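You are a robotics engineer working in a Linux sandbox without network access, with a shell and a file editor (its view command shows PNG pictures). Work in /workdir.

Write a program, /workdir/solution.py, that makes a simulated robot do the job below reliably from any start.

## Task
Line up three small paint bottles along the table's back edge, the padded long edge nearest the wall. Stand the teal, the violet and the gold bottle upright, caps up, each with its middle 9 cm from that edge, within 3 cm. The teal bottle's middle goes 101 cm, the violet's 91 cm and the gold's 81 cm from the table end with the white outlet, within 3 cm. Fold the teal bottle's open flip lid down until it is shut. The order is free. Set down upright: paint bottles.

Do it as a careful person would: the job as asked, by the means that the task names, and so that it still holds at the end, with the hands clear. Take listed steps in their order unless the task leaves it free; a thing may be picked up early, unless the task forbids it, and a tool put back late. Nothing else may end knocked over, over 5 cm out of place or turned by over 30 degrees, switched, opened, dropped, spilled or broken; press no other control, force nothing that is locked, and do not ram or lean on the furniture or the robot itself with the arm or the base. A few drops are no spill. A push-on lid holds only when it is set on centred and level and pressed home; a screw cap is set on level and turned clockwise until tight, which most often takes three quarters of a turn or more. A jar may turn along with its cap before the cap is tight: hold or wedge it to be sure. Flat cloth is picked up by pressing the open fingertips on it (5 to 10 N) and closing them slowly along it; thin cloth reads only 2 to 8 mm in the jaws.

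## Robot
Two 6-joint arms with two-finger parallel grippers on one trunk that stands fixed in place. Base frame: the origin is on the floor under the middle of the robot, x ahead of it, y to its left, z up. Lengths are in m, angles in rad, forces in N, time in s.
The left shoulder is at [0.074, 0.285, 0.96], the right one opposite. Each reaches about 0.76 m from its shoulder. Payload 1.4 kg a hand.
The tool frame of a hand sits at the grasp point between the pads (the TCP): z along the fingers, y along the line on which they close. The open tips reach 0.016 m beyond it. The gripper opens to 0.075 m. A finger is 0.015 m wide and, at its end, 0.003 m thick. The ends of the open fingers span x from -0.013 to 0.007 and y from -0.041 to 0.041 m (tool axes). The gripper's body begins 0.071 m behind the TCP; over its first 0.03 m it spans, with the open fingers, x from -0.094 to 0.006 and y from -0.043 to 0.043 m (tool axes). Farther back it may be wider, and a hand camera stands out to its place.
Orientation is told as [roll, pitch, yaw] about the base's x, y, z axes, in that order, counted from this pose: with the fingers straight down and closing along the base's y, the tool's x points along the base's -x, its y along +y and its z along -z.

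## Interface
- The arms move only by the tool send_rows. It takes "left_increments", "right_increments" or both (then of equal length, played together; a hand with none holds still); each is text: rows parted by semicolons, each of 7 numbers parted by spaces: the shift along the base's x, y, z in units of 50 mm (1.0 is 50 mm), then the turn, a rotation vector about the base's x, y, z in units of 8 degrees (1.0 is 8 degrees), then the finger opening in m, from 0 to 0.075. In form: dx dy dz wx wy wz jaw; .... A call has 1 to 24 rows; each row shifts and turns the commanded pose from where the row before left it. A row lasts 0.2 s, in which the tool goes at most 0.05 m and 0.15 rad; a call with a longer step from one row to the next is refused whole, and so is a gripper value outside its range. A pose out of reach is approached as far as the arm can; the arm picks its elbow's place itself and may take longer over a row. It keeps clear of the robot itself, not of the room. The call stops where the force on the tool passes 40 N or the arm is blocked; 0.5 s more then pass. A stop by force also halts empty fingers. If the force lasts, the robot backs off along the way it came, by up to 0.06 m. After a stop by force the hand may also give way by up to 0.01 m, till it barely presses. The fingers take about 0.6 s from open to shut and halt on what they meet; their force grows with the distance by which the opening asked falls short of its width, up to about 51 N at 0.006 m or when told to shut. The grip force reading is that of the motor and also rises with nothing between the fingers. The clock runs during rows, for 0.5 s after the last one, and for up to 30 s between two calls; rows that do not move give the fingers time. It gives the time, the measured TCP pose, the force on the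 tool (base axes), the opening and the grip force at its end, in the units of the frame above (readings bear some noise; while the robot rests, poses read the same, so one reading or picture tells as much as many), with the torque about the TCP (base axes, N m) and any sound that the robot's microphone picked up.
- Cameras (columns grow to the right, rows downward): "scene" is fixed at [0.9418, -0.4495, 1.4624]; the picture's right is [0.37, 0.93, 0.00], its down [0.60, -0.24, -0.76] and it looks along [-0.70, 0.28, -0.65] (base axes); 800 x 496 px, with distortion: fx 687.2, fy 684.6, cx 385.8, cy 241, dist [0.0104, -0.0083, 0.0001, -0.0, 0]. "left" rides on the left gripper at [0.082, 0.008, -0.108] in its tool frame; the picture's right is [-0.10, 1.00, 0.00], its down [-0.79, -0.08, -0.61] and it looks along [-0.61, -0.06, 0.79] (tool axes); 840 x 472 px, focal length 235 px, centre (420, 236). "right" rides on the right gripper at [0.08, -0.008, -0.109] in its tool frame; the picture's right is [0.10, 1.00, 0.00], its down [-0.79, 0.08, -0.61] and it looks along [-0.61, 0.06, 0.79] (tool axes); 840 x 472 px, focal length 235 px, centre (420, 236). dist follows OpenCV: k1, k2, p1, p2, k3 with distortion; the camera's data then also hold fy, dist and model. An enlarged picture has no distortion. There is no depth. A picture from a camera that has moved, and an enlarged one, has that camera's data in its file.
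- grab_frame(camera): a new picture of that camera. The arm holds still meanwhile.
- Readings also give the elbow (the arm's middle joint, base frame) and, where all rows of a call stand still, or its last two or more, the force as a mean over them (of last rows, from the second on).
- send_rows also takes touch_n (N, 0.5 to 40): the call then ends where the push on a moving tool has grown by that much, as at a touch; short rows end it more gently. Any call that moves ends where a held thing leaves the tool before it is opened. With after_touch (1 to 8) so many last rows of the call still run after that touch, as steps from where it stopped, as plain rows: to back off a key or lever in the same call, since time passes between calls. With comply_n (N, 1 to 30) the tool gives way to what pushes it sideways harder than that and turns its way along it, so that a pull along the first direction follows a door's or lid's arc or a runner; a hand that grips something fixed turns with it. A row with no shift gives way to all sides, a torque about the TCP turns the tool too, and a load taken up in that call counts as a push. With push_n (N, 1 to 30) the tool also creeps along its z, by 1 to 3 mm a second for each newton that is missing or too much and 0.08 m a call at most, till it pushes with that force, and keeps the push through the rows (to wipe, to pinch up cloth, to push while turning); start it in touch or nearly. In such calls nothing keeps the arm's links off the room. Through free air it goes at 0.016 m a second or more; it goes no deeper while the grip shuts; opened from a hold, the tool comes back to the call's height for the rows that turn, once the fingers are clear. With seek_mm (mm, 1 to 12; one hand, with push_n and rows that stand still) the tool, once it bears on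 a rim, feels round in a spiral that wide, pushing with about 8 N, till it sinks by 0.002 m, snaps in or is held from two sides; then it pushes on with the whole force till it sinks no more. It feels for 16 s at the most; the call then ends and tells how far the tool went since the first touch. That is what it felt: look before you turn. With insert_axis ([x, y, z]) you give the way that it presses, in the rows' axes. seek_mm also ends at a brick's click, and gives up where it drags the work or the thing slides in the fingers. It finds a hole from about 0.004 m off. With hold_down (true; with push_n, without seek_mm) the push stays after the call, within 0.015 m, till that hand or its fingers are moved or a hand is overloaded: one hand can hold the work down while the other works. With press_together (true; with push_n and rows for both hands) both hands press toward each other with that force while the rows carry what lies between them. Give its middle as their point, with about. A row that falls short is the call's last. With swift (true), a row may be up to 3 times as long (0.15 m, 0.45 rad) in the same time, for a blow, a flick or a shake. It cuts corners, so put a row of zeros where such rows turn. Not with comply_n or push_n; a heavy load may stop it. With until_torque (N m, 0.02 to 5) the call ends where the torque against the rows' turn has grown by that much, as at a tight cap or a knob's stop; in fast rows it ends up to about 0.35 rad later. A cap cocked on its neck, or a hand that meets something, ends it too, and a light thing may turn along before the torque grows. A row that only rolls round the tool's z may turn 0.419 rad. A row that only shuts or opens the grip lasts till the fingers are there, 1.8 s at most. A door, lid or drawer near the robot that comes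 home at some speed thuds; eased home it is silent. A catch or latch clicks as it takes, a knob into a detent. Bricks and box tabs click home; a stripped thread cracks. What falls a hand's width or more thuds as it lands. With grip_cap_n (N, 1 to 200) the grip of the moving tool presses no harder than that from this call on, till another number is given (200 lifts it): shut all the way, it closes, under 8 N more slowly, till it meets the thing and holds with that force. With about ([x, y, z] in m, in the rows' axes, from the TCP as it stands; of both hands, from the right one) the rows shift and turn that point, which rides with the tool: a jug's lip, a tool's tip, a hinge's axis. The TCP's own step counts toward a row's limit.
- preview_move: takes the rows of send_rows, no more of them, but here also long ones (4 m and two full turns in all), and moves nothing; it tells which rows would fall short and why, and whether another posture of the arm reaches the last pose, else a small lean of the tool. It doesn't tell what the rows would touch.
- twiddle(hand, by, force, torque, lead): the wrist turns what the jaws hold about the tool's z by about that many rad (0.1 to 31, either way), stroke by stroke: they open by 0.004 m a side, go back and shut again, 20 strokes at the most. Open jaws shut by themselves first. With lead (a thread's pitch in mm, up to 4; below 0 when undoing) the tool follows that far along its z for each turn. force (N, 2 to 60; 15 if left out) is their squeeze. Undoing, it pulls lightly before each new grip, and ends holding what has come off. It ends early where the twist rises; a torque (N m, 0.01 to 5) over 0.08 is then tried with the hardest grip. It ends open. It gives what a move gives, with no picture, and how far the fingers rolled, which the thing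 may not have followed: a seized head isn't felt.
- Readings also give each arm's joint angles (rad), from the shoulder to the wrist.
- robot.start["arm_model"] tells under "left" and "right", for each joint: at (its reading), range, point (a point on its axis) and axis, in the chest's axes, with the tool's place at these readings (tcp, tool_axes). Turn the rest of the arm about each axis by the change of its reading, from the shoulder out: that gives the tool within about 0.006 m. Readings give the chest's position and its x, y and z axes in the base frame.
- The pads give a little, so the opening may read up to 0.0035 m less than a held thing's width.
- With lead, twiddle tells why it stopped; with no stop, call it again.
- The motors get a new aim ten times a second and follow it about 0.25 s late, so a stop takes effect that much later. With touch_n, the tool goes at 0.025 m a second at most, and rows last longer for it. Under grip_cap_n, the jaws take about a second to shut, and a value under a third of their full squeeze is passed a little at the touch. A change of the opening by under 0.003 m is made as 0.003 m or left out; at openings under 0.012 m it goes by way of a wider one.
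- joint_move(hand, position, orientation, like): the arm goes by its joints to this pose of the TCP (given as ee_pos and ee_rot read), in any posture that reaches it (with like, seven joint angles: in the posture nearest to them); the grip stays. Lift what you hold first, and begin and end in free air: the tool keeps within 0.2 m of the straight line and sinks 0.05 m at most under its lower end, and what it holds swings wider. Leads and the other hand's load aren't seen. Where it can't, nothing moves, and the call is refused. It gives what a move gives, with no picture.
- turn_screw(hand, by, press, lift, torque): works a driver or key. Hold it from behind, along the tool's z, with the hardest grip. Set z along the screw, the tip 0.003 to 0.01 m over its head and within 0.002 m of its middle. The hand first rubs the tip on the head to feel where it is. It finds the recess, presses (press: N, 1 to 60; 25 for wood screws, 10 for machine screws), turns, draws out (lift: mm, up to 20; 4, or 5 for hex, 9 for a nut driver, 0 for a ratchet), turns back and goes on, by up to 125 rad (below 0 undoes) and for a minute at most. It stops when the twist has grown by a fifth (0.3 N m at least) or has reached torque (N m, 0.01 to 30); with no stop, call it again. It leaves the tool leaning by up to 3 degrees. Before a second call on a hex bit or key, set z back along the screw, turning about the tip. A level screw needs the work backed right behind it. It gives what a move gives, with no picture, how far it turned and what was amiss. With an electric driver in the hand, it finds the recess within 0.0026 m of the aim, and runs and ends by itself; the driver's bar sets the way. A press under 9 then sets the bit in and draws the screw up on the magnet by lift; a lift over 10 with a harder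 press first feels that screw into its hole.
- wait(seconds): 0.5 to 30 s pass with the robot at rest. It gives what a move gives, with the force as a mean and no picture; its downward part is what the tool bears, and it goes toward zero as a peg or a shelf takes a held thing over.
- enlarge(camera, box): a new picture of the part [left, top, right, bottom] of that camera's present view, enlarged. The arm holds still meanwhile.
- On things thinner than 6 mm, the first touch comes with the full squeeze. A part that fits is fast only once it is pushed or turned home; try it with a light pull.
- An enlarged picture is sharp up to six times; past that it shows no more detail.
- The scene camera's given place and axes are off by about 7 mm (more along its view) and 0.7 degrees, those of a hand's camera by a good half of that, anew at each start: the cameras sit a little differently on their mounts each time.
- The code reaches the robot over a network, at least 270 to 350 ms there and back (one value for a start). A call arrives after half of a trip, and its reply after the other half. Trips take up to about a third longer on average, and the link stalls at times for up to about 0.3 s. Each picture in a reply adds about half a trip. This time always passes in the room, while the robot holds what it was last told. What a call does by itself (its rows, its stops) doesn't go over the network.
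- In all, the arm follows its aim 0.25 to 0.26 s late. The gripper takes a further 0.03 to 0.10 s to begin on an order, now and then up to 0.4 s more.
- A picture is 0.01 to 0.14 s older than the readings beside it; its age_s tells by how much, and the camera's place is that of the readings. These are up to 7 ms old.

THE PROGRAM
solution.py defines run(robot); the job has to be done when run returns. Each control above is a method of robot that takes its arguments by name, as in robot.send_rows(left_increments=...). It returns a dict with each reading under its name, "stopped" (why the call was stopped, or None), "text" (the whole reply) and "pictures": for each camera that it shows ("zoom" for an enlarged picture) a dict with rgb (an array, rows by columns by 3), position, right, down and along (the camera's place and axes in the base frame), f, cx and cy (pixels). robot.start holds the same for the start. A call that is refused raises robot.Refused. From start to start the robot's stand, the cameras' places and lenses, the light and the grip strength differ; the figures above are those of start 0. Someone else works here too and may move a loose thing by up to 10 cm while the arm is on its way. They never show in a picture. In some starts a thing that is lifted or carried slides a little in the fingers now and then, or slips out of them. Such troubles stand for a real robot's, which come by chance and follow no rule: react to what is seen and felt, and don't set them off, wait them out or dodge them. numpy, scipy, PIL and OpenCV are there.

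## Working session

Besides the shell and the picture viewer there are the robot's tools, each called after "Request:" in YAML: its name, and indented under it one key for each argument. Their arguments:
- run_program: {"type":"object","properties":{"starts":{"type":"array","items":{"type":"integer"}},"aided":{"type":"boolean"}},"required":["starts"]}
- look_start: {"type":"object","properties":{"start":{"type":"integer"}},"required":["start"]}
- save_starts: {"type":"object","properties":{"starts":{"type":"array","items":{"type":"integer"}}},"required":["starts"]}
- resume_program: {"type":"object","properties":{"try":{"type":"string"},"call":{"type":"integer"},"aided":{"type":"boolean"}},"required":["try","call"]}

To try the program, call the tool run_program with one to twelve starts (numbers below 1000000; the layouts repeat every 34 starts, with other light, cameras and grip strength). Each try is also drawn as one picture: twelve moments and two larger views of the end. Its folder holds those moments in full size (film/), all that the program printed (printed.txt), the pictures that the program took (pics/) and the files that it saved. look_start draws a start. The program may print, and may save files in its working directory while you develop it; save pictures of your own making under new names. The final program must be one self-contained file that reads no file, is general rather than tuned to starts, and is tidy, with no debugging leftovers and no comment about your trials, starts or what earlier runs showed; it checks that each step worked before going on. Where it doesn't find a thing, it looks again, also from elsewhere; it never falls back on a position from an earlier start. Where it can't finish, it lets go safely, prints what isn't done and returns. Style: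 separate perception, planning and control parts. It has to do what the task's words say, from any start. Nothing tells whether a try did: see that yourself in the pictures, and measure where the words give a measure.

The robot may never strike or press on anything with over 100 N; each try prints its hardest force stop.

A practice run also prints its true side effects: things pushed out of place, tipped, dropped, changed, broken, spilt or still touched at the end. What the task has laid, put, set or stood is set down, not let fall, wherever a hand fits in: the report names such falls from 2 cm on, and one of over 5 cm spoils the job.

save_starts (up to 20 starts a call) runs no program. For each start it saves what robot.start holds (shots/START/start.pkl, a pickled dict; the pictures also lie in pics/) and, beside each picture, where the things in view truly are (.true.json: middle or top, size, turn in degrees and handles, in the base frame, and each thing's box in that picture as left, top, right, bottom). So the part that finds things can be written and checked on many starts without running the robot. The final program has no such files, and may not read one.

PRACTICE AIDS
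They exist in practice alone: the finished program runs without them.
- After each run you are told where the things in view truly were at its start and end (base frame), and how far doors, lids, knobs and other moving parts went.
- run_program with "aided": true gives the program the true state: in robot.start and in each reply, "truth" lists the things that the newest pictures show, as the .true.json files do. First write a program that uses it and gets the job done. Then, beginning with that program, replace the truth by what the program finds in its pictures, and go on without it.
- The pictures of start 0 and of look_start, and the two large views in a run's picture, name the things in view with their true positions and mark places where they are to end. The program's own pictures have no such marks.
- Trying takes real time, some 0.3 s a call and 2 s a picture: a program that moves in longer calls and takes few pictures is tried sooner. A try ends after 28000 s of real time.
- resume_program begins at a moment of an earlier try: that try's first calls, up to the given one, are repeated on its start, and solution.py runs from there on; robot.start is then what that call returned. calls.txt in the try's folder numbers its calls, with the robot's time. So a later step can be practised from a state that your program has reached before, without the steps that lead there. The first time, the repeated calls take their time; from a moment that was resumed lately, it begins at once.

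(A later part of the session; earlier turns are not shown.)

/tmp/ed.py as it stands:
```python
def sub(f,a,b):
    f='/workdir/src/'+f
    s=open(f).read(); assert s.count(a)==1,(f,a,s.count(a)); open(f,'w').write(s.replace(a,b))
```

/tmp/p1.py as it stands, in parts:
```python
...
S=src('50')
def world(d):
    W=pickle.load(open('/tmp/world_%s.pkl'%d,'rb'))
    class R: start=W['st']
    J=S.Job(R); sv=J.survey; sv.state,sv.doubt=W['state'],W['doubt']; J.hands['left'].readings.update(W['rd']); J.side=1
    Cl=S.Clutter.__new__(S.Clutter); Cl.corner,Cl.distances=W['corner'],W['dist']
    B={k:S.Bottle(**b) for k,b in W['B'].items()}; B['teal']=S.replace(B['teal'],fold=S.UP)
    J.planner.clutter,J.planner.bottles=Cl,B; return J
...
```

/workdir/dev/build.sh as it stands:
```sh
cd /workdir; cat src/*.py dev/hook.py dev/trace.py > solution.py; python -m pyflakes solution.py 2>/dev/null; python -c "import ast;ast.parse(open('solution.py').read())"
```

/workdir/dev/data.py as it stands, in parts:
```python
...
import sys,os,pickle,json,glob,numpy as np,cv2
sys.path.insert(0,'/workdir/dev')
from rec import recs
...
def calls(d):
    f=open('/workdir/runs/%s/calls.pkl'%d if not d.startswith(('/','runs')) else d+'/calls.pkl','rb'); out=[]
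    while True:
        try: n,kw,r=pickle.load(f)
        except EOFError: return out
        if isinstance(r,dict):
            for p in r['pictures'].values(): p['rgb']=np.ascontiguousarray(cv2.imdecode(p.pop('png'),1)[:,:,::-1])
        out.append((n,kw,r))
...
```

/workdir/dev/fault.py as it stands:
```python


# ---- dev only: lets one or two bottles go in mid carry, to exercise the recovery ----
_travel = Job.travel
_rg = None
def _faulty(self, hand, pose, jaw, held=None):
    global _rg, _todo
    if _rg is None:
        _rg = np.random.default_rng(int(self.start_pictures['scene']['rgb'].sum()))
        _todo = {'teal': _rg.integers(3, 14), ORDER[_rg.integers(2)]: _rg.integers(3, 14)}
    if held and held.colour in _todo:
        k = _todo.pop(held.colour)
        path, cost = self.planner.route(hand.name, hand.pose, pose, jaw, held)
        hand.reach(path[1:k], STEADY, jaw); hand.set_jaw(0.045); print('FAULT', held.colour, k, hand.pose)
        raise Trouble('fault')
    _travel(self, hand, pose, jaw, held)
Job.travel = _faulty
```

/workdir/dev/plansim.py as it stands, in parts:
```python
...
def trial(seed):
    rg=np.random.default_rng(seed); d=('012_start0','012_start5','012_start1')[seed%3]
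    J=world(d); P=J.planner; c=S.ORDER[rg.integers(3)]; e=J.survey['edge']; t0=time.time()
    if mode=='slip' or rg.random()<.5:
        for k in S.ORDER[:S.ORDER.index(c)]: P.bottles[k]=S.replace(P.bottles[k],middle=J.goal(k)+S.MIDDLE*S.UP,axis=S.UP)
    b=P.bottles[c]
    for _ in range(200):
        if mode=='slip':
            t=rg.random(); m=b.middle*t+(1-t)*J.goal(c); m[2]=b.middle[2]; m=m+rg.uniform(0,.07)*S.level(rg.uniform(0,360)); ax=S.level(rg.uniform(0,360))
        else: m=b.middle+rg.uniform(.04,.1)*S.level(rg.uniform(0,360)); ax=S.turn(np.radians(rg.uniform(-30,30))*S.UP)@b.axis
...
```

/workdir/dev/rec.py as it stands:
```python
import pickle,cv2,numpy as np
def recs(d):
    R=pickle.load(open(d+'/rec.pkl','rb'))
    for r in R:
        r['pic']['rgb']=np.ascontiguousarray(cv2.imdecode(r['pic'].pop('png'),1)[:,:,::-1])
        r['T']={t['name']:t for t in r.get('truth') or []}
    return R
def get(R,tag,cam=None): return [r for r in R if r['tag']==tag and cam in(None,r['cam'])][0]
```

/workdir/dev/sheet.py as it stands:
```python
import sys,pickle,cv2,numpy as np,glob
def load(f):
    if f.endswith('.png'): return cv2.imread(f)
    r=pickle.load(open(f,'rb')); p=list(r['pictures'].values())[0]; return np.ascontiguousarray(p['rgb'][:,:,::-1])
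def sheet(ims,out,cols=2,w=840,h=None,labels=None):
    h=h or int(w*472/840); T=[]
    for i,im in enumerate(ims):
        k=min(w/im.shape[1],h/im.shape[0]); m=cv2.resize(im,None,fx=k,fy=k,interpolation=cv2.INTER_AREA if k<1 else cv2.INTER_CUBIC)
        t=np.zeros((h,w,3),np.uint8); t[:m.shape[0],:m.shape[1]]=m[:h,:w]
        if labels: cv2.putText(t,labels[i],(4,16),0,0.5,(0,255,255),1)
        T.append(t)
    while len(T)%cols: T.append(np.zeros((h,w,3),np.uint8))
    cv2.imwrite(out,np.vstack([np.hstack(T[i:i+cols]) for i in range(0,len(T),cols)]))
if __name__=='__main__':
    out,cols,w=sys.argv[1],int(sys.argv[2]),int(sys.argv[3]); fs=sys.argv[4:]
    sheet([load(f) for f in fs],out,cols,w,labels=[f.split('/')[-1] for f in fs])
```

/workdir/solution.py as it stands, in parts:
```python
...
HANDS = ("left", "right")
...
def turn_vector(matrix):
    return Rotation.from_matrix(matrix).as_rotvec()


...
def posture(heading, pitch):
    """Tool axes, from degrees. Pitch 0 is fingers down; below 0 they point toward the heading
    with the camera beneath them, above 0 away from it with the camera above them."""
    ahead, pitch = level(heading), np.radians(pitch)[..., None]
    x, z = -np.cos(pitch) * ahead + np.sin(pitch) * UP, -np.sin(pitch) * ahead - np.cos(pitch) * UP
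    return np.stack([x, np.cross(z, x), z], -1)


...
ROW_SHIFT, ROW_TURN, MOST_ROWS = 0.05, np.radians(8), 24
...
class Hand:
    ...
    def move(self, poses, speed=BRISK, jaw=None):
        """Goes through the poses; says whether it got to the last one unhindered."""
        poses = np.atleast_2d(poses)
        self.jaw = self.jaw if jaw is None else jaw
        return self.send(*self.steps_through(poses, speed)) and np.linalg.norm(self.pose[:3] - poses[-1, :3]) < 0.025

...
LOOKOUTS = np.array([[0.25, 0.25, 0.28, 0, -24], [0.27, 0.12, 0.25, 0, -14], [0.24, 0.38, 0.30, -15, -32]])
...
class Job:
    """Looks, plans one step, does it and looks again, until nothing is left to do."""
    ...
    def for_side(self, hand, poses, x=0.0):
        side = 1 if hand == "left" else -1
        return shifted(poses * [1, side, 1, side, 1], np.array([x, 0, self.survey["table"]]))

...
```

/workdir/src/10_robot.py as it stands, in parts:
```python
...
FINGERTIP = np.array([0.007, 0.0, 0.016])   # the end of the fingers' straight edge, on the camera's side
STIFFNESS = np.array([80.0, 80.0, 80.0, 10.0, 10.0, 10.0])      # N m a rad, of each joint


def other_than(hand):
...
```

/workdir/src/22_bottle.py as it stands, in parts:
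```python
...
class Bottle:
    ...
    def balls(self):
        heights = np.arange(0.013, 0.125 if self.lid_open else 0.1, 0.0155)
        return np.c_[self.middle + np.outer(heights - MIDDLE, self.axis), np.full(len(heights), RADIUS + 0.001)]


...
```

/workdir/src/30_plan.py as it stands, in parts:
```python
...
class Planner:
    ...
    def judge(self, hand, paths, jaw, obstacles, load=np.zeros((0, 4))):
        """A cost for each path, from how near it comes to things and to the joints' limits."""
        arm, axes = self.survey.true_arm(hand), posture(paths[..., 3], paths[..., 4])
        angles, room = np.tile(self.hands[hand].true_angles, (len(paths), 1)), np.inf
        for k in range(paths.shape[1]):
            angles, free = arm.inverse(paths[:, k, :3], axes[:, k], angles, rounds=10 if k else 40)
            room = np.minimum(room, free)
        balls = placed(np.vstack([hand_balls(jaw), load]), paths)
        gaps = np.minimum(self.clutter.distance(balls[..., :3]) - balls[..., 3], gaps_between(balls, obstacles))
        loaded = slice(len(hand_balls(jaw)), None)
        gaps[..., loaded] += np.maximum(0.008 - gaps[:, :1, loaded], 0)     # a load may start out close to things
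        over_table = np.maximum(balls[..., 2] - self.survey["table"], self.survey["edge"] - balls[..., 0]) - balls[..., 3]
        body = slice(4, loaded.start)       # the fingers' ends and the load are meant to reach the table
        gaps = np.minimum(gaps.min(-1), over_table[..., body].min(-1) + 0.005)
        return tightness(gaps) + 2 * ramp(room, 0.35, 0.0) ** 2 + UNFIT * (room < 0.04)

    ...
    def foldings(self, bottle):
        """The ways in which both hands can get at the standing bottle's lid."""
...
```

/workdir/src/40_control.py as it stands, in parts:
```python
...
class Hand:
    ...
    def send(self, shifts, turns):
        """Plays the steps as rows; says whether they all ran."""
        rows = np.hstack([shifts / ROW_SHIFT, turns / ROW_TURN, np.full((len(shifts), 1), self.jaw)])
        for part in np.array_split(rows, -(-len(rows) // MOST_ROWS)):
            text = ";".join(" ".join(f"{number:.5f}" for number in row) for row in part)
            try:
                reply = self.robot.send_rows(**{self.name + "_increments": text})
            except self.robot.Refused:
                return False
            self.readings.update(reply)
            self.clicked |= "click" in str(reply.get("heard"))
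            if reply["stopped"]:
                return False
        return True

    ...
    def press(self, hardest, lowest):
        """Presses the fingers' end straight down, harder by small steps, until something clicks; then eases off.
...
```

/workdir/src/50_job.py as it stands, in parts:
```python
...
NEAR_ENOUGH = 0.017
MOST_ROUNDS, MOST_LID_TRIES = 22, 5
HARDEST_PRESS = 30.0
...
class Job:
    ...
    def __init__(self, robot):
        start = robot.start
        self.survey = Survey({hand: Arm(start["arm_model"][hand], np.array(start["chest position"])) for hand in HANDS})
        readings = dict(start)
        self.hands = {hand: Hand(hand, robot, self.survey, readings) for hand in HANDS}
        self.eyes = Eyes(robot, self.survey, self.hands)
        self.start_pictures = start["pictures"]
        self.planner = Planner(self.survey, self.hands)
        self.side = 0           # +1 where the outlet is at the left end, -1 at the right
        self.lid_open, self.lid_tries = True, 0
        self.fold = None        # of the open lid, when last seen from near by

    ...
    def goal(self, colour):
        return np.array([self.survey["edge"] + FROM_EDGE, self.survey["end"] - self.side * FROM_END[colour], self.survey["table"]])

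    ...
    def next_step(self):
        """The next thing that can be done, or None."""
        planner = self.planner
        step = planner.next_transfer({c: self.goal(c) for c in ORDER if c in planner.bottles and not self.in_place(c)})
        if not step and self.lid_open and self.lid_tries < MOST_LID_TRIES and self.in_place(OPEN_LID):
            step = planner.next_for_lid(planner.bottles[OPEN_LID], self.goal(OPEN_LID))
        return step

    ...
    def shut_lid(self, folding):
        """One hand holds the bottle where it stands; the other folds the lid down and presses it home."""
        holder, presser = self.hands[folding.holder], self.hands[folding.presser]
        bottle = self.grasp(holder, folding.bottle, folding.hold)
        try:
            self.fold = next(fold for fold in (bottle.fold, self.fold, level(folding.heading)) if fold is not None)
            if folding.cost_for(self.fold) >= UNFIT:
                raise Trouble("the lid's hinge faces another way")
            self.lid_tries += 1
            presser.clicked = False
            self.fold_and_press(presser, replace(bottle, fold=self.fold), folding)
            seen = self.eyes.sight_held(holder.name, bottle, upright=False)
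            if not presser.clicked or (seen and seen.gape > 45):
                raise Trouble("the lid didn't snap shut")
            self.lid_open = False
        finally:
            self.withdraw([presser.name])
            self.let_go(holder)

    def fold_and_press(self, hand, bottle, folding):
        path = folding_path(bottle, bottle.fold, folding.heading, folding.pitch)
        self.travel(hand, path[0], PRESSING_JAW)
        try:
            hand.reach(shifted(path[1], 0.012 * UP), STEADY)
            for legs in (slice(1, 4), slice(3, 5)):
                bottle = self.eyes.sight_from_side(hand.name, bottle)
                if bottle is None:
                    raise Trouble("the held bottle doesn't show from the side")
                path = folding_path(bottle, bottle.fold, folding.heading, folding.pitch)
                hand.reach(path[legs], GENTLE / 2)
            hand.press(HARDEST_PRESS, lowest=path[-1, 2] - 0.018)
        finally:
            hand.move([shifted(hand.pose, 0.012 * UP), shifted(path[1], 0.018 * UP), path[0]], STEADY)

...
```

Request:
run_program:
  starts: [17,18,19,20]
  aided: true

```text
start 17: the program ran to its end; ended at 621 s after 300 calls; force stops 0; side effects: none; picture: runs/022_start17/film.png
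truly, at the start (base frame, m): teal paint bottle middle [0.497, -0.161, 0.779], turned 92.0 degrees; padded table back top [0.335, 0.0, 0.762], turned 90.0 degrees; teal bottle lid middle [0.432, -0.163, 0.765], turned to 87.5 degrees (shut 0.0, open 150.0); violet paint bottle middle [0.508, -0.057, 0.778], turned 94.0 degrees; gold paint bottle middle [0.505, 0.145, 0.778], turned 92.0 degrees; teal bottle cap middle [0.453, -0.162, 0.78], turned 92.0 degrees; berry bottle lid middle [0.4, 0.3, 0.863], turned to -0.0 degrees (shut 0.0, open 150.0); gold bottle lid middle [0.451, 0.143, 0.778], turned to 0.0 degrees (shut 0.0, open 150.0); berry bottle cap middle [0.4, 0.3, 0.853], turned 90.0 degrees; gold bottle cap middle [0.461, 0.143, 0.778], turned 92.0 degrees; copper jar cap middle [0.5, -0.33, 0.856], turned 90.0 degrees; violet bottle lid middle [0.455, -0.061, 0.778], turned to 0.0 degrees (shut 0.0, open 150.0); violet bottle cap middle [0.465, -0.06, 0.778], turned 94.0 degrees; berry paint bottle middle [0.4, 0.3, 0.81], turned 90.0 degrees; copper paint jar middle [0.5, -0.33, 0.811], turned 90.0 degrees; water spray bottle middle [0.345, -0.533, 0.874], turned 90.0 degrees
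truly, at the end (base frame, m): teal paint bottle middle [0.36, -0.096, 0.81], turned -21.0 degrees; padded table back top [0.335, 0.0, 0.762], turned 90.0 degrees; teal bottle lid middle [0.365, -0.084, 0.875], turned to 77.5 degrees (shut 0.0, open 150.0); violet paint bottle middle [0.356, 0.001, 0.81], turned 28.0 degrees; gold paint bottle middle [0.354, 0.094, 0.81], turned -65.0 degrees; berry bottle lid middle [0.4, 0.3, 0.863], turned to -0.0 degrees (shut 0.0, open 150.0); berry bottle cap middle [0.4, 0.3, 0.853], turned 90.0 degrees; gold bottle lid middle [0.354, 0.094, 0.863], turned to -0.0 degrees (shut 0.0, open 150.0); gold bottle cap middle [0.354, 0.094, 0.853], turned -65.0 degrees; teal bottle cap middle [0.36, -0.096, 0.853], turned -21.0 degrees; berry paint bottle middle [0.4, 0.3, 0.81], turned 90.0 degrees; clean stir stick middle [0.343, 0.427, 0.839], turned 21.0 degrees; clean stir stick middle [0.311, 0.454, 0.839], turned -99.0 degrees; clean stir stick middle [0.351, 0.469, 0.839], turned 138.0 degrees; copper jar cap middle [0.5, -0.33, 0.856], turned 90.0 degrees; violet bottle lid middle [0.356, 0.001, 0.863], turned to -0.0 degrees (shut 0.0, open 150.0)
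truly, parts that move: teal bottle lid turns from 0 (shut) to 150 (open) degrees: 87.5 at the start, 77.5 to 87.9 on the way, 77.5 at the end; berry bottle lid turns from 0 (shut) to 150 (open) degrees: -0 at the start, -0 to -0 on the way, -0 at the end; gold bottle lid turns from 0 (shut) to 150 (open) degrees: 0 at the start, 0 to 0 on the way, -0 at the end; violet bottle lid turns from 0 (shut) to 150 (open) degrees: 0 at the start, 0 to 0 on the way, -0 at the end; spray trigger turns from 0 (shut) to 20 (open) degrees: -0 at the start, -0 to -0 on the way, -0 at the end; medium pump slides from 0 (shut) to 18 (open) mm: -0 at the start, -0 to -0 on the way, -0 at the end

start 18: the program ran to its end; ended at 412 s after 197 calls; force stops 0; side effects: none; picture: runs/022_start18/film.png
truly, at the start (base frame, m): teal paint bottle middle [0.547, -0.161, 0.779], turned 92.0 degrees; padded table back top [0.385, 0.0, 0.762], turned 90.0 degrees; teal bottle lid middle [0.482, -0.163, 0.765], turned to 87.5 degrees (shut 0.0, open 150.0); violet paint bottle middle [0.558, -0.057, 0.778], turned 94.0 degrees; gold paint bottle middle [0.555, 0.145, 0.778], turned 92.0 degrees; water spray bottle middle [0.395, -0.533, 0.874], turned 90.0 degrees; gold bottle lid middle [0.501, 0.143, 0.778], turned to 0.0 degrees (shut 0.0, open 150.0); gold bottle cap middle [0.511, 0.143, 0.778], turned 92.0 degrees; berry bottle lid middle [0.45, 0.3, 0.863], turned to -0.0 degrees (shut 0.0, open 150.0); berry bottle cap middle [0.45, 0.3, 0.853], turned 90.0 degrees; berry paint bottle middle [0.45, 0.3, 0.81], turned 90.0 degrees; violet bottle lid middle [0.505, -0.061, 0.778], turned to 0.0 degrees (shut 0.0, open 150.0); violet bottle cap middle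 [0.515, -0.06, 0.778], turned 94.0 degrees; sponge middle [0.415, -0.66, 0.778]; teal bottle cap middle [0.503, -0.162, 0.78], turned 92.0 degrees; clean stir stick middle [0.393, 0.427, 0.839], turned 21.0 degrees
truly, at the end (base frame, m): teal paint bottle middle [0.399, -0.09, 0.81], turned 6.0 degrees; padded table back top [0.385, 0.0, 0.762], turned 90.0 degrees; teal bottle lid middle [0.399, -0.09, 0.863], turned to -0.0 degrees (shut 0.0, open 150.0); violet paint bottle middle [0.409, 0.003, 0.81], turned -131.0 degrees; gold paint bottle middle [0.41, 0.101, 0.81], turned -57.0 degrees; berry bottle lid middle [0.45, 0.3, 0.863], turned to -0.0 degrees (shut 0.0, open 150.0); berry bottle cap middle [0.45, 0.3, 0.853], turned 90.0 degrees; gold bottle lid middle [0.41, 0.101, 0.863], turned to -0.0 degrees (shut 0.0, open 150.0); teal bottle cap middle [0.399, -0.09, 0.853], turned 6.0 degrees; gold bottle cap middle [0.41, 0.101, 0.853], turned -57.0 degrees; clean stir stick middle [0.393, 0.427, 0.839], turned 21.0 degrees; clean stir stick middle [0.361, 0.454, 0.839], turned -99.0 degrees; berry paint bottle middle [0.45, 0.3, 0.81], turned 90.0 degrees; clean stir stick middle [0.401, 0.469, 0.839], turned 138.0 degrees; violet bottle lid middle [0.409, 0.003, 0.863], turned to -0.0 degrees (shut 0.0, open 150.0); stick pot middle [0.385, 0.45, 0.804], turned 90.0 degrees
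truly, parts that move: teal bottle lid turns from 0 (shut) to 150 (open) degrees: 87.5 at the start, -0 to 87.5 on the way, -0 at the end; gold bottle lid turns from 0 (shut) to 150 (open) degrees: 0 at the start, 0 to 0 on the way, -0 at the end; berry bottle lid turns from 0 (shut) to 150 (open) degrees: -0 at the start, -0 to -0 on the way, -0 at the end; violet bottle lid turns from 0 (shut) to 150 (open) degrees: 0 at the start, 0 to 0 on the way, -0 at the end; spray trigger turns from 0 (shut) to 20 (open) degrees: -0 at the start, -0 to -0 on the way, -0 at the end; medium pump slides from 0 (shut) to 18 (open) mm: -0 at the start, -0 to -0 on the way, -0 at the end

start 19: the program ran to its end; ended at 674 s after 317 calls; force stops 0; side effects: none; picture: runs/022_start19/film.png
truly, at the start (base frame, m): teal paint bottle middle [0.497, -0.16, 0.779], turned 92.0 degrees; padded table back top [0.335, 0.0, 0.762], turned 90.0 degrees; teal bottle lid middle [0.432, -0.163, 0.765], turned to 87.5 degrees (shut 0.0, open 150.0); violet paint bottle middle [0.508, -0.057, 0.778], turned 94.0 degrees; gold paint bottle middle [0.504, 0.145, 0.778], turned 92.0 degrees; gold bottle lid middle [0.451, 0.143, 0.778], turned to 0.0 degrees (shut 0.0, open 150.0); copper jar cap middle [0.5, -0.33, 0.856], turned 90.0 degrees; gold bottle cap middle [0.461, 0.144, 0.778], turned 92.0 degrees; teal bottle cap middle [0.453, -0.162, 0.78], turned 92.0 degrees; berry bottle lid middle [0.4, 0.3, 0.863], turned to -0.0 degrees (shut 0.0, open 150.0); berry bottle cap middle [0.4, 0.3, 0.853], turned 90.0 degrees; copper paint jar middle [0.5, -0.33, 0.811], turned 90.0 degrees; violet bottle lid middle [0.455, -0.061, 0.778], turned to 0.0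 degrees (shut 0.0, open 150.0); violet bottle cap middle [0.465, -0.06, 0.778], turned 94.0 degrees; berry paint bottle middle [0.4, 0.3, 0.81], turned 90.0 degrees; water spray bottle middle [0.345, -0.532, 0.874], turned 90.0 degrees
truly, at the end (base frame, m): teal paint bottle middle [0.36, -0.101, 0.81], turned -1.0 degrees; padded table back top [0.335, 0.0, 0.762], turned 90.0 degrees; teal bottle lid middle [0.36, -0.102, 0.863], turned to -0.0 degrees (shut 0.0, open 150.0); violet paint bottle middle [0.355, 0.005, 0.81], turned -54.0 degrees; gold paint bottle middle [0.354, 0.097, 0.81], turned -175.0 degrees; berry bottle lid middle [0.4, 0.3, 0.863], turned to -0.0 degrees (shut 0.0, open 150.0); berry bottle cap middle [0.4, 0.3, 0.853], turned 90.0 degrees; teal bottle cap middle [0.36, -0.101, 0.853], turned -1.0 degrees; gold bottle lid middle [0.354, 0.097, 0.863], turned to -0.0 degrees (shut 0.0, open 150.0); gold bottle cap middle [0.354, 0.097, 0.853], turned -175.0 degrees; berry paint bottle middle [0.4, 0.3, 0.81], turned 90.0 degrees; clean stir stick middle [0.343, 0.427, 0.839], turned 21.0 degrees; clean stir stick middle [0.311, 0.454, 0.839], turned -99.0 degrees; violet bottle lid middle [0.355, 0.005, 0.863], turned to -0.0 degrees (shut 0.0, open 150.0); clean stir stick middle [0.351, 0.469, 0.839], turned 138.0 degrees; copper jar cap middle [0.5, -0.33, 0.856], turned 90.0 degrees
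truly, parts that move: teal bottle lid turns from 0 (shut) to 150 (open) degrees: 87.5 at the start, -0 to 87.5 on the way, -0 at the end; gold bottle lid turns from 0 (shut) to 150 (open) degrees: 0 at the start, 0 to 0 on the way, -0 at the end; berry bottle lid turns from 0 (shut) to 150 (open) degrees: -0 at the start, -0 to -0 on the way, -0 at the end; violet bottle lid turns from 0 (shut) to 150 (open) degrees: 0 at the start, 0 to 0 on the way, -0 at the end; spray trigger turns from 0 (shut) to 20 (open) degrees: -0 at the start, -0 to -0 on the way, -0 at the end; medium pump slides from 0 (shut) to 18 (open) mm: -0 at the start, -0 to -0 on the way, -0 at the end

start 20: the program ran to its end; ended at 347 s after 173 calls; force stops 0; side effects: none; picture: runs/022_start20/film.png
truly, at the start (base frame, m): teal paint bottle middle [0.547, -0.161, 0.779], turned 92.0 degrees; padded table back top [0.385, 0.0, 0.762], turned 90.0 degrees; teal bottle lid middle [0.482, -0.163, 0.765], turned to 87.5 degrees (shut 0.0, open 150.0); violet paint bottle middle [0.558, -0.057, 0.778], turned 94.0 degrees; gold paint bottle middle [0.555, 0.145, 0.778], turned 92.0 degrees; teal bottle cap middle [0.503, -0.162, 0.78], turned 92.0 degrees; berry bottle lid middle [0.45, 0.3, 0.863], turned to -0.0 degrees (shut 0.0, open 150.0); berry bottle cap middle [0.45, 0.3, 0.853], turned 90.0 degrees; copper jar cap middle [0.55, -0.33, 0.856], turned 90.0 degrees; violet bottle lid middle [0.505, -0.061, 0.778], turned to 0.0 degrees (shut 0.0, open 150.0); violet bottle cap middle [0.515, -0.06, 0.778], turned 94.0 degrees; gold bottle lid middle [0.501, 0.143, 0.778], turned to 0.0 degrees (shut 0.0, open 150.0); gold bottle cap middle [0.511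, 0.143, 0.778], turned 92.0 degrees; copper paint jar middle [0.55, -0.33, 0.811], turned 90.0 degrees; berry paint bottle middle [0.45, 0.3, 0.81], turned 90.0 degrees; water spray bottle middle [0.395, -0.533, 0.874], turned 90.0 degrees
truly, at the end (base frame, m): teal paint bottle middle [0.402, -0.093, 0.81], turned 3.0 degrees; padded table back top [0.385, 0.0, 0.762], turned 90.0 degrees; teal bottle lid middle [0.402, -0.093, 0.863], turned to -0.0 degrees (shut 0.0, open 150.0); violet paint bottle middle [0.403, 0.005, 0.81], turned -55.0 degrees; gold paint bottle middle [0.407, 0.097, 0.81], turned -180.0 degrees; berry bottle lid middle [0.45, 0.3, 0.863], turned to -0.0 degrees (shut 0.0, open 150.0); berry bottle cap middle [0.45, 0.3, 0.853], turned 90.0 degrees; gold bottle lid middle [0.407, 0.097, 0.863], turned to -0.0 degrees (shut 0.0, open 150.0); gold bottle cap middle [0.407, 0.097, 0.853], turned -180.0 degrees; teal bottle cap middle [0.402, -0.093, 0.853], turned 3.0 degrees; clean stir stick middle [0.393, 0.427, 0.839], turned 21.0 degrees; clean stir stick middle [0.361, 0.454, 0.839], turned -99.0 degrees; berry paint bottle middle [0.45, 0.3, 0.81], turned 90.0 degrees; violet bottle lid middle [0.403, 0.005, 0.863], turned to -0.0 degrees (shut 0.0, open 150.0); clean stir stick middle [0.401, 0.469, 0.839], turned 138.0 degrees; violet bottle cap middle [0.403, 0.005, 0.853], turned -55.0 degrees
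truly, parts that move: teal bottle lid turns from 0 (shut) to 150 (open) degrees: 87.5 at the start, -0 to 87.6 on the way, -0 at the end; berry bottle lid turns from 0 (shut) to 150 (open) degrees: -0 at the start, -0 to -0 on the way, -0 at the end; violet bottle lid turns from 0 (shut) to 150 (open) degrees: 0 at the start, 0 to 0 on the way, -0 at the end; gold bottle lid turns from 0 (shut) to 150 (open) degrees: 0 at the start, 0 to 0 on the way, -0 at the end; spray trigger turns from 0 (shut) to 20 (open) degrees: -0 at the start, -0 to -0 on the way, -0 at the end; medium pump slides from 0 (shut) to 18 (open) mm: -0 at the start, -0 to -0 on the way, -0 at the end
```

```bash
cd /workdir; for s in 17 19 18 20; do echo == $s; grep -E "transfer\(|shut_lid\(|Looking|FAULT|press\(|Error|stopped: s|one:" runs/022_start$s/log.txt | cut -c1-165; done
```

```text
== 17
FAULT violet 6 [  0.454  -0.036   0.821  26.178 -39.784]
Looking again, since fault.
#37-62 transfer(<T 0.7+0.0 right violet [  0.453  -0.034   0.78   26.325 -40.   ] -> [  0.354  -0.003   0.818 -65.     50.   ]>) -> None  [3.7s]
#66-90 transfer(<T 3.0+0.0 left gold [  0.499   0.147   0.781   2.094 -40.   ] -> [   0.35     0.099    0.818 -155.      50.   ]>) -> None  [3.3s]
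FAULT teal 9 [  0.419  -0.126   0.842 -47.614   9.31 ]
Looking again, since fault.
#114-136 transfer(<T 5.0+7.9 right teal [  0.399  -0.095   0.781 -44.626 -40.   ] -> [  0.353  -0.102   0.818 -65.     50.   ]>) -> None  [4.1s]
#141-162 transfer(<T 0.3+3.7 right teal [  0.355  -0.095   0.818  25.    -50.   ] -> [  0.352  -0.099   0.818  85.    -50.   ]>) -> None  [4.2s]
Looking again, since the left hand was stopped on its way.
Looking again, since the left hand was stopped on its way.
Looking again, since the left hand was stopped on its way.
Looking again, since the left hand was stopped on its way.
Looking again, since the left hand was stopped on its way.
#258-281 transfer(<T 0.6+6.4 right teal [  0.367  -0.091   0.818 105.    -50.   ] -> [  0.351  -0.099   0.818  -5.    -50.   ]>) -> None  [4.1s]
Not done: the teal lid isn't shut.
== 19
FAULT violet 10 [  0.409  -0.017   0.842 -40.534  -5.617]
Looking again, since fault.
#38-62 transfer(<T 0.9+0.0 left violet [  0.394   0.      0.78  -39.785 -40.   ] -> [   0.347    0.001    0.818 -155.      50.   ]>) -> None  [3.9s]
#67-91 transfer(<T 2.3+0.0 left gold [  0.497   0.146   0.78    2.238 -40.   ] -> [ 0.349  0.103  0.818 95.    50.   ]>) -> None  [3.4s]
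FAULT teal 13 [  0.374  -0.109   0.84  -72.447  35.193]
Looking again, since fault.
#113-136 transfer(<T 0.0+0.0 right teal [  0.376  -0.118   0.818  35.    -50.   ] -> [  0.349  -0.099   0.818  35.    -50.   ]>) -> None  [4.0s]
Looking again, since the lid's hinge faces another way.
#154-175 transfer(<T 0.3+6.4 right teal [  0.357  -0.095   0.818  25.    -50.   ] -> [  0.349  -0.099   0.818  95.    -50.   ]>) -> None  [4.2s]
Looking again, since the left hand was stopped on its way.
Looking again, since the left hand was stopped on its way.
Looking again, since the left hand was stopped on its way.
Looking again, since the left hand was stopped on its way.
#254-278 transfer(<T 0.5+10.5 right teal [  0.351  -0.093   0.818  85.    -50.   ] -> [  0.349  -0.098   0.818  -5.    -50.   ]>) -> None  [4.0s]
#297-306 press(30.0000) -> None left at [   0.36    -0.119    0.878 -120.75   -70.508] w0.0078 [0.0s]
#282-312 shut_lid(8.0 hold [  0.36   -0.094   0.818 155.     50.   ] press left -120 -70) -> None  [5.2s]
Done: the three bottles stand in line, and the lid is shut.
== 18
FAULT violet 13 [ 0.412  0.002  0.853 57.372 26.577]
Looking again, since fault.
#37-61 transfer(<T 0.8+0.0 right violet [  0.396  -0.04    0.778  55.062 -40.   ] -> [  0.403   0.004   0.816 155.     50.   ]>) -> None  [4.0s]
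#66-90 transfer(<T 2.7+0.0 left gold [  0.551   0.146   0.78    2.441 -40.   ] -> [   0.401    0.101    0.817 -155.      50.   ]>) -> None  [3.4s]
FAULT teal 12 [  0.41   -0.1     0.849 -65.924  15.639]
Looking again, since fault.
#112-137 transfer(<T 8.6+0.1 right teal [  0.397  -0.061   0.78  -63.903  10.   ] -> [ 0.46  -0.225  0.78  70.    10.   ]>) -> None  [4.4s]
#141-163 transfer(<T 4.0+9.2 right teal [  0.468  -0.225   0.78   69.856 -40.   ] -> [  0.403  -0.1     0.817 -85.     50.   ]>) -> None  [4.7s]
#181-187 press(30.0000) -> None left at [   0.408   -0.108    0.88  -114.612  -70.462] w0.0092 [0.0s]
#167-193 shut_lid(5.6 hold [  0.406  -0.094   0.817 -85.     50.   ] press left -115 -70) -> None  [5.8s]
Done: the three bottles stand in line, and the lid is shut.
== 20
FAULT violet 12 [  0.405   0.002   0.844 -50.273  28.143]
Looking again, since fault.
#38-56 transfer(<T 0.8+0.0 left violet [  0.378   0.044   0.781 -50.935 -40.   ] -> [   0.399    0.002    0.819 -155.      50.   ]>) -> None  [3.7s]
#61-86 transfer(<T 2.6+0.0 left gold [  0.548   0.147   0.782   1.991 -40.   ] -> [ 0.401  0.104  0.819 95.    50.   ]>) -> None  [3.5s]
FAULT teal 7 [  0.488  -0.131   0.842 -35.487  -3.241]
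Looking again, since fault.
#110-134 transfer(<T 3.2+7.7 right teal [  0.468  -0.112   0.781 -35.347 -40.   ] -> [  0.401  -0.101   0.819 -85.     50.   ]>) -> None  [3.9s]
#152-162 press(30.0000) -> None left at [   0.412   -0.105    0.88  -115.243  -70.528] w0.0088 [0.0s]
#138-168 shut_lid(4.3 hold [  0.405  -0.092   0.819 -65.     50.   ] press left -115 -70) -> None  [5.1s]
Done: the three bottles stand in line, and the lid is shut.
```

```bash
cd /workdir && grep -A9 -m1 -B3 "#17[0-9]-17[0-9] sight_held" runs/022_start17/log.txt | cut -c1-190; echo; grep -B3 -m1 "fold_and\|TROUBLE the left" runs/022_start19/log.txt | cut -c1-170|head -0; grep "False left" runs/022_start19/log.txt runs/022_start17/log.txt | cut -c1-190 | head -12
```

```text
#170-171 sight(right) -> <teal m[ 0.358 -0.096  0.808] a[0. 0. 1.] L0.36 fold[ 0.99 -0.1   0.  ] gape90 err[-0.  3. -2.] tilt0>  [0.6s]
#171-172 move(..[  0.358  -0.096   0.816 -65.     50.   ]) -> True right at [  0.359  -0.095   0.817 -64.781  50.201] w0.0598 [0.0s]
#172-173 set_jaw(0.0000) -> None right at [  0.359  -0.095   0.817 -65.12   50.197] w0.0313 [0.0s]
#173-174 sight_held(right) -> <teal m[ 0.361 -0.094  0.81 ] a[0. 0. 1.] L0.44 fold[ 0.99 -0.1  -0.  ] gape96 err[0. 4. 0.] tilt1>  [1.3s]
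#174-175 move(..[  0.291  -0.088   0.932  -5.    -70.   ]) -> True left at [  0.29   -0.086   0.932  -5.105 -69.192] w0.0079 [0.0s]
#175-176 move(..[  0.296  -0.089   0.89   -5.    -70.   ]) -> False left at [  0.294  -0.091   0.919  -4.68  -69.878] w0.0079 [0.0s]
#176-177 move([[  0.294  -0.091   0.931  -4.68  -69.878] [  0.296  -0.089   0.896  -5.    -70.   ] [  0.291  -0.088   0.932  -5.    -70.   ]]) -> True left at [  0.293  -0.089   0.916  -4.98
#177-178 move(..[  0.25    0.25    1.042   0.    -24.   ]) -> True left at [  0.251   0.254   1.04   -0.183 -24.426] w0.0079 [0.0s]
#178-179 set_jaw(0.0600) -> None right at [  0.358  -0.095   0.817 -65.075  50.312] w0.0604 [0.0s]
#179-180 move([  0.377  -0.136   0.912 -65.075  50.312]) -> True right at [  0.373  -0.132   0.906 -65.258  51.366] w0.0604 [0.0s]
#166-180 shut_lid TROUBLE the left hand was stopped on its way
Looking again, since the left hand was stopped on its way.
#180-182 move(..[  0.25   -0.25    1.042   0.    -24.   ]) -> True right at [  0.252  -0.252   1.042   0.78  -24.386] w0.0604 [0.0s]

runs/022_start19/log.txt:#188-189 move(..[  0.29   -0.094   0.893   0.    -70.   ]) -> False left at [  0.287  -0.097   0.922  -0.319 -69.848] w0.0078 [0.0s]
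runs/022_start19/log.txt:#205-206 move(..[  0.289  -0.093   0.892   0.    -70.   ]) -> False left at [  0.286  -0.096   0.919  -0.07  -69.772] w0.0078 [0.0s]
runs/022_start19/log.txt:#225-226 move(..[  0.289  -0.08    0.892 -15.    -70.   ]) -> False left at [  0.287  -0.081   0.921 -15.483 -69.974] w0.0078 [0.0s]
runs/022_start19/log.txt:#244-245 move(..[  0.288  -0.106   0.893  15.    -70.   ]) -> False left at [  0.283  -0.11    0.92   14.952 -69.344] w0.0078 [0.0s]
runs/022_start17/log.txt:#175-176 move(..[  0.296  -0.089   0.89   -5.    -70.   ]) -> False left at [  0.294  -0.091   0.919  -4.68  -69.878] w0.0079 [0.0s]
runs/022_start17/log.txt:#193-194 move(..[  0.297  -0.089   0.889  -5.    -70.   ]) -> False left at [  0.294  -0.093   0.92   -5.481 -69.75 ] w0.0079 [0.0s]
runs/022_start17/log.txt:#211-212 move(..[  0.299  -0.101   0.891  10.    -70.   ]) -> False left at [  0.296  -0.104   0.92    9.789 -69.47 ] w0.0079 [0.0s]
runs/022_start17/log.txt:#230-231 move(..[  0.305  -0.073   0.89  -20.    -70.   ]) -> False left at [  0.301  -0.076   0.919 -20.284 -70.25 ] w0.0079 [0.0s]
runs/022_start17/log.txt:#248-249 move(..[  0.301  -0.1     0.891  10.    -70.   ]) -> False left at [  0.299  -0.102   0.92   10.171 -69.541] w0.0079 [0.0s]
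```

```bash
cd /workdir && python - <<'E'
import sys; sys.path.insert(0,'/workdir/dev')
from data import *
C=calls('022_start17')
for i in (176,):
    print(C[i][2]['text'][:1100]); print(C[i][1])
print([ (i,k) for i,(n,k,r) in enumerate(C) if isinstance(r,dict) and ('short' in r['text'] or 'clear' in r['text'] or 'reach' in r['text']) and i][:0])
import re,collections,glob
cnt=collections.Counter()
for d in glob.glob('runs/02[0-2]_*'):
    f=open(d+'/calls.pkl','rb')
    while 1:
        try: n,k,r=pickle.load(f)
        except EOFError: break
        if n=='send_rows' and isinstance(r,dict):
            t=r['text'].split('clock')[0]; cnt[re.sub(r'-?[\d.]+','#',t)[:200]]+=1
for t,n in cnt.most_common(8): print(n,repr(t))
E
```

```text
clock: 346.1
left_ee_pos: [0.2896, -0.0944, 0.9202]
left_ee_rot: [-0.019, -1.222, -0.077]
left_force: [-0.9, -0.4, 2.8]
left_torque: [0.08, 0.04, 0.0]
left_grip_width: 0.0079
left_grasp_force: 0.1
left_joint angles: [1.34, 0.407, 0.0, 1.939, 0.07, 2.667, 0.794]
left_elbow: [0.0881, 0.1789, 1.2022]
left hand out of reach, approached as far as the arm can: row 2 (row 2: the arm would meet the robot's body; short by 0.01 m and 0.0 rad)
right_ee_pos: [0.3632, -0.0978, 0.8247]
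right_ee_rot: [0.002, 0.925, -1.15]
right_force: [-1.3, -0.3, 0.7]
right_torque: [-0.1, -0.05, 0.03]
right_grip_width: 0.0313
right_grasp_force: 58.9
right_joint angles: [0.154, 0.84, 0.0, 1.747, 0.888, 0.691, 1.145]
right_elbow: [0.2741, -0.267, 1.1359]
left joints allow a turn about the tool's z of: [2.967, -1.222]
chest position: [-0.0, 0.0001, 0.9599]
chest axes: [[1.0, 0.0, 0.0], [0.0, 1.0, 0.0], [0.0, 0.0, 1.0]]
{'left_increments': '0.03813 -0.01966 -0.27759 0.00399 -0.03479 0.00493 0.00800;0.03814 -0.01967 -0.27756 0.00401 -0.03480 0.00490 0.00800;0.03814 -0.01969 -0.27754 0.00403 -0.03481 0.00486 0.00800'}
[]
2272 ''
```

```bash
cd /workdir && cat src/*.py > solution.py && cat >> solution.py <<'E'


def run(robot):
    import pickle, re
    J = Job(robot); out = []
    for name in HANDS:
        J.hands[name].move(J.for_side(name, LOOKOUTS[0]))
    hand = J.hands['left']
    for heading, pitch in ((0, -70), (-30, -70), (0, -40), (0, -10), (40, -50), (170, 50)):
        for y in (-0.09, 0.1):
            for x in (0.18, 0.22, 0.26, 0.28, 0.3, 0.32, 0.34):
                place, axes = hand.read_tool; z0 = 1.0
                a = np.r_[np.array([x, y, z0]) - place] / .05; w = turn_vector(posture(float(heading), float(pitch)) @ axes.T) / ROW_TURN
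                rows = [np.r_[np.array([.38 - place[0], y - place[1], z0 - place[2]]) / .05, w, .03], np.r_[(x - .38) / .05, 0, 0, 0, 0, 0, .03]] + [np.r_[0, 0, -.2, 0, 0, 0, .03]] * 22
                try: t = robot.preview_move(left_increments=';'.join(' '.join('%.4f' % v for v in r) for r in rows))['text']
                except robot.Refused as e: t = 'REF ' + str(e)
                out.append((heading, pitch, y, x, t))
    pickle.dump(out, open('probe.pkl', 'wb'))
E
```

```text
(no output)
```

Request:
run_program:
  starts: [0]
  aided: true

```text
start 0: the program ran to its end; ended at 34 s after 86 calls; force stops 0; side effects: none; picture: runs/023_start0/film.png
truly, at the start (base frame, m): teal paint bottle middle [0.497, -0.211, 0.779], turned 92.0 degrees; padded table back top [0.335, -0.05, 0.762], turned 90.0 degrees; teal bottle lid middle [0.432, -0.213, 0.765], turned to 87.5 degrees (shut 0.0, open 150.0); violet paint bottle middle [0.508, -0.107, 0.778], turned 94.0 degrees; gold paint bottle middle [0.505, 0.095, 0.778], turned 92.0 degrees; spray trigger middle [0.345, -0.614, 0.938], turned to -0.0 degrees (shut 0.0, open 20.0); water spray bottle middle [0.345, -0.583, 0.874], turned 90.0 degrees; gold bottle lid middle [0.451, 0.093, 0.778], turned to 0.0 degrees (shut 0.0, open 150.0); gold bottle cap middle [0.461, 0.093, 0.778], turned 92.0 degrees; berry bottle lid middle [0.4, 0.25, 0.863], turned to -0.0 degrees (shut 0.0, open 150.0); berry bottle cap middle [0.4, 0.25, 0.853], turned 90.0 degrees; violet bottle lid middle [0.455, -0.111, 0.778], turned to 0.0 degrees (shut 0.0, open 150.0); berry paint bottle middle [0.4, 0.25, 0.81], turned 90.0 degrees; violet bottle cap middle [0.465, -0.11, 0.778], turned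 94.0 degrees; sponge middle [0.365, -0.71, 0.778]; copper jar cap middle [0.5, -0.38, 0.856], turned 90.0 degrees
truly, at the end (base frame, m): teal paint bottle middle [0.497, -0.211, 0.779], turned 92.0 degrees; padded table back top [0.335, -0.05, 0.762], turned 90.0 degrees; teal bottle lid middle [0.432, -0.213, 0.765], turned to 87.5 degrees (shut 0.0, open 150.0); violet paint bottle middle [0.508, -0.107, 0.778], turned 94.0 degrees; gold paint bottle middle [0.505, 0.095, 0.778], turned 92.0 degrees; berry bottle lid middle [0.4, 0.25, 0.863], turned to -0.0 degrees (shut 0.0, open 150.0); berry bottle cap middle [0.4, 0.25, 0.853], turned 90.0 degrees; clean stir stick middle [0.343, 0.377, 0.839], turned 21.0 degrees; clean stir stick middle [0.311, 0.404, 0.839], turned -99.0 degrees; berry paint bottle middle [0.4, 0.25, 0.81], turned 90.0 degrees; clean stir stick middle [0.351, 0.419, 0.839], turned 138.0 degrees; stick pot middle [0.335, 0.4, 0.804], turned 90.0 degrees; teal bottle cap middle [0.453, -0.212, 0.78], turned 92.0 degrees; copper jar cap middle [0.5, -0.38, 0.856], turned 90.0 degrees; violet bottle lid middle [0.455, -0.111, 0.778], turned to 0.0 degrees (shut 0.0, open 150.0); violet bottle cap middle [0.465, -0.11, 0.778], turned 94.0 degrees
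truly, parts that move: teal bottle lid turns from 0 (shut) to 150 (open) degrees: 87.5 at the start, 87.5 to 87.5 on the way, 87.5 at the end; spray trigger turns from 0 (shut) to 20 (open) degrees: -0 at the start, -0 to -0 on the way, -0 at the end; gold bottle lid turns from 0 (shut) to 150 (open) degrees: 0 at the start, 0 to 0 on the way, 0 at the end; berry bottle lid turns from 0 (shut) to 150 (open) degrees: -0 at the start, -0 to -0 on the way, -0 at the end; violet bottle lid turns from 0 (shut) to 150 (open) degrees: 0 at the start, 0 to 0 on the way, 0 at the end
```

```bash
cd /workdir && sh dev/build.sh; python - <<'E'
import pickle,re
O=pickle.load(open('runs/023_start0/probe.pkl','rb'))
print(O[2][4][:420])
last=None
for h,p,y,x,t in O:
    m=re.search(r'row (\d+): ([^;)]*)',t)
    if (h,p,y)!=last: print('\n',h,p,y,end=': '); last=(h,p,y)
    print('%.2f:%s'%(x,'-' if not m else '%.2f%s'%(1.0-.01*(int(m[1])-2),'B' if 'body' in m[2] else '?')),end=' ')
E
```

```text
left hand would fall short: row 11, 12, 13, 14, 15, 16, 17, 18, 19, 20, 21, 22, 23, 24 (row 11: the arm would meet the robot's body; short by 0.005 m and 0.0 rad; no clear posture reaches the last pose from here)

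 0 -70 -0.09: 0.18:0.91B 0.22:0.91B 0.26:0.91B 0.28:0.91B 0.30:0.91B 0.32:0.89B 0.34:- 
 0 -70 0.1: 0.18:0.91B 0.22:0.91B 0.26:0.91B 0.28:0.91B 0.30:0.91B 0.32:0.89B 0.34:- 
 -30 -70 -0.09: 0.18:0.91B 0.22:0.91B 0.26:0.91B 0.28:0.91B 0.30:0.89B 0.32:- 0.34:- 
 -30 -70 0.1: 0.18:0.93B 0.22:0.91B 0.26:0.91B 0.28:0.91B 0.30:0.89B 0.32:0.81? 0.34:0.80? 
 0 -40 -0.09: 0.18:0.85B 0.22:0.83B 0.26:0.83B 0.28:0.83B 0.30:0.83B 0.32:0.82B 0.34:- 
 0 -40 0.1: 0.18:0.85B 0.22:0.83B 0.26:0.83B 0.28:0.83B 0.30:0.83B 0.32:0.82B 0.34:- 
 0 -10 -0.09: 0.18:1.01? 0.22:1.01? 0.26:1.01? 0.28:1.01? 0.30:1.01? 0.32:1.01? 0.34:1.01? 
 0 -10 0.1: 0.18:0.81B 0.22:- 0.26:- 0.28:- 0.30:- 0.32:- 0.34:- 
 40 -50 -0.09: 0.18:1.01? 0.22:1.01? 0.26:1.01? 0.28:1.01? 0.30:1.01? 0.32:1.01? 0.34:1.01? 
 40 -50 0.1: 0.18:1.00? 0.22:1.00? 0.26:1.00? 0.28:0.85B 0.30:0.85B 0.32:- 0.34:- 
 170 50 -0.09: 0.18:1.01? 0.22:1.01? 0.26:1.01? 0.28:1.01? 0.30:1.01? 0.32:1.01? 0.34:1.01? 
 170 50 0.1: 0.18:1.01? 0.22:1.01? 0.26:1.01? 0.28:1.01? 0.30:1.01? 0.32:1.01? 0.34:1.01? 
```

```bash
cd /workdir && python - <<'E'
import sys; sys.path.insert(0,'/tmp')
from ed import sub
sub('10_robot.py','''# N m a rad, of each joint
''','''# N m a rad, of each joint
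TRUNK_FRONT, TRUNK_TOP = 0.165, 0.85        # the beam under the shoulders, with the room that the robot keeps round it
''')
sub('30_plan.py','''        over_table = np.maximum(''','''        gaps = np.minimum(gaps, np.maximum(balls[..., 2] - TRUNK_TOP, balls[..., 0] - TRUNK_FRONT) - balls[..., 3])
        over_table = np.maximum(''')
sub('50_job.py','MOST_ROUNDS, MOST_LID_TRIES = 22, 5','MOST_ROUNDS, MOST_PRESSES = 22, 4')
sub('50_job.py','self.lid_open, self.lid_tries = True, 0','self.lid_open, self.presses = True, 0')
sub('50_job.py','self.lid_tries < MOST_LID_TRIES','self.presses < MOST_PRESSES')
sub('50_job.py','            self.lid_tries += 1\n','')
sub('50_job.py','            hand.press(HARDEST_PRESS','            self.presses += 1\n            hand.press(HARDEST_PRESS')
E
cat > /tmp/fo.py <<'E'
import sys; sys.path.insert(0,'/tmp')
from p1 import *
for d in ('012_start0','012_start5','012_start1'):
    J=world(d); P=J.planner
    for k in S.ORDER: P.bottles[k]=S.replace(P.bottles[k],middle=J.goal(k)+S.MIDDLE*S.UP,axis=S.UP)
    best={}
    for f in P.foldings(P.bottles['teal']):
        key=(f.presser[0],f.heading)
        if key not in best or f.cost<best[key].cost: best[key]=f
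    print(d,' '.join('%s%d:%.1f'%(*k,f.cost) for k,f in sorted(best.items())))
E
python /tmp/fo.py; python dev/plansim.py slip 'range(30)' | cut -c1-110
```

```text
012_start0 l-125:2.3 l-120:1.8 l-115:2.6 l-110:4.1 l-105:6.4 l-75:10.4 l-70:9.8 l-65:9.4 l-60:9.1 l-55:8.8 l-50:8.8 l-45:9.2 l-40:9.5 l-35:96.7
012_start5 l-125:2.2 l-120:1.6 l-115:2.3 l-110:3.4 l-105:5.7 l-75:8.4 l-70:7.7 l-65:7.4 l-60:7.2 l-55:7.0 l-50:6.9 l-45:7.3 l-40:7.7 l-35:8.6 r70:99.8 r75:99.6 r80:99.7 r85:99.8 r90:99.9
012_start1 l-120:3.1 l-115:2.4 l-110:3.5 l-105:5.8 l-75:8.7 l-70:8.2 l-65:8.0 l-60:8.0 l-55:8.2 l-50:8.3 l-45:8.2 l-40:7.9 l-35:7.3 l-30:6.6 l-25:6.1 l-20:5.8 l-15:5.5 l-10:5.1 l-5:5.1 l0:5.0 l5:5.0 l10:5.0 l15:5.6 r95:98.1
0 teal at 0.13 -0.12 hd  113: tR 4 | lid 2@-120 [2s]
1 gold at 0.25 0.14 hd  -68: gL 8 | tR 1 | lid 5@-120 [5s]
2 teal at 0.18 -0.09 hd   36: tR 1 | R-tR 1 | lid 3@-115 [7s]
3 teal at 0.08 -0.14 hd -146: F-tR 6 | tR 2 | R-tR 2 | lid 6@-115 [10s]
4 teal at 0.22 -0.10 hd   39: tR 1 | R-tR 3 | lid 5@-120 [5s]
5 teal at 0.20 -0.12 hd -161: F-tR 8 | tL 4 | lid 6@-15 [6s]
6 gold at 0.12 0.13 hd  175: tR 1 | lid 4@-120 | STUCK [17s]
7 teal at 0.23 -0.11 hd  -72: F-tL 194 | F-tR 105 | tL 101 | lid 12@-40 [11s]
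8 teal at 0.24 -0.19 hd  133: F-tR 8 | tL 4 | lid 6@-10 [5s]
9 gold at 0.14 0.07 hd   78: tR 1 | lid 4@-120 | STUCK [9s]
10 teal at 0.15 -0.07 hd    5: tR 5 | lid 8@-40 [5s]
11 violet at 0.21 -0.02 hd -127: F-vR 5 | vL 1 | gL 4 | tR 1 | lid 4@-115 [10s]
12 gold at 0.24 0.16 hd  -54: F-gL 12 | gL 5 | tR 1 | lid 4@-120 [5s]
13 teal at 0.21 -0.10 hd -152: F-tR 105 | tL 101 | R-tR 3 | lid 2@-120 [11s]
14 violet at 0.18 -0.06 hd   51: vR 1 | gL 4 | tR 1 | lid 4@-115 [4s]
15 teal at 0.23 -0.14 hd   26: tR 1 | R-tR 1 | lid 4@-120 [5s]
16 gold at 0.15 0.12 hd   44: gL 7 | tR 1 | lid 5@-120 [2s]
17 teal at 0.12 -0.14 hd   85: tR 2 | lid 5@-115 [2s]
18 teal at 0.21 -0.13 hd  169: STUCK [2s]
19 gold at 0.25 0.15 hd  -68: gL 8 | tR 1 | lid 5@-120 [5s]
20 teal at 0.15 -0.13 hd  -33: tR 1 | R-tR 0 | lid 3@-115 [4s]
21 violet at 0.23 -0.01 hd   47: vR 1 | gL 5 | tR 1 | lid 4@-120 [2s]
22 teal at 0.12 -0.12 hd  -15: tR 1 | lid 5@-120 [1s]
23 violet at 0.20 -0.03 hd   55: vR 1 | gL 4 | tR 1 | lid 4@-115 [2s]
24 gold at 0.11 0.12 hd   23: gL 5 | tR 1 | lid 4@-120 [2s]
25 gold at 0.08 0.11 hd -179: F-gL 8 | gL 4 | tR 1 | lid 5@-120 [4s]
26 teal at 0.12 -0.12 hd  113: tR 3 | R-tR 1 | lid 5@10 [5s]
27 violet at 0.13 -0.01 hd  155: F-vL 5 | vR 1 | gL 5 | tR 1 | lid 4@-120 [8s]
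28 gold at 0.20 0.10 hd   12: gL 3 | tR 1 | lid 5@-120 [2s]
29 teal at 0.16 -0.10 hd -133: F-tR 8 | tL 4 | lid 6@-115 [5s]
```

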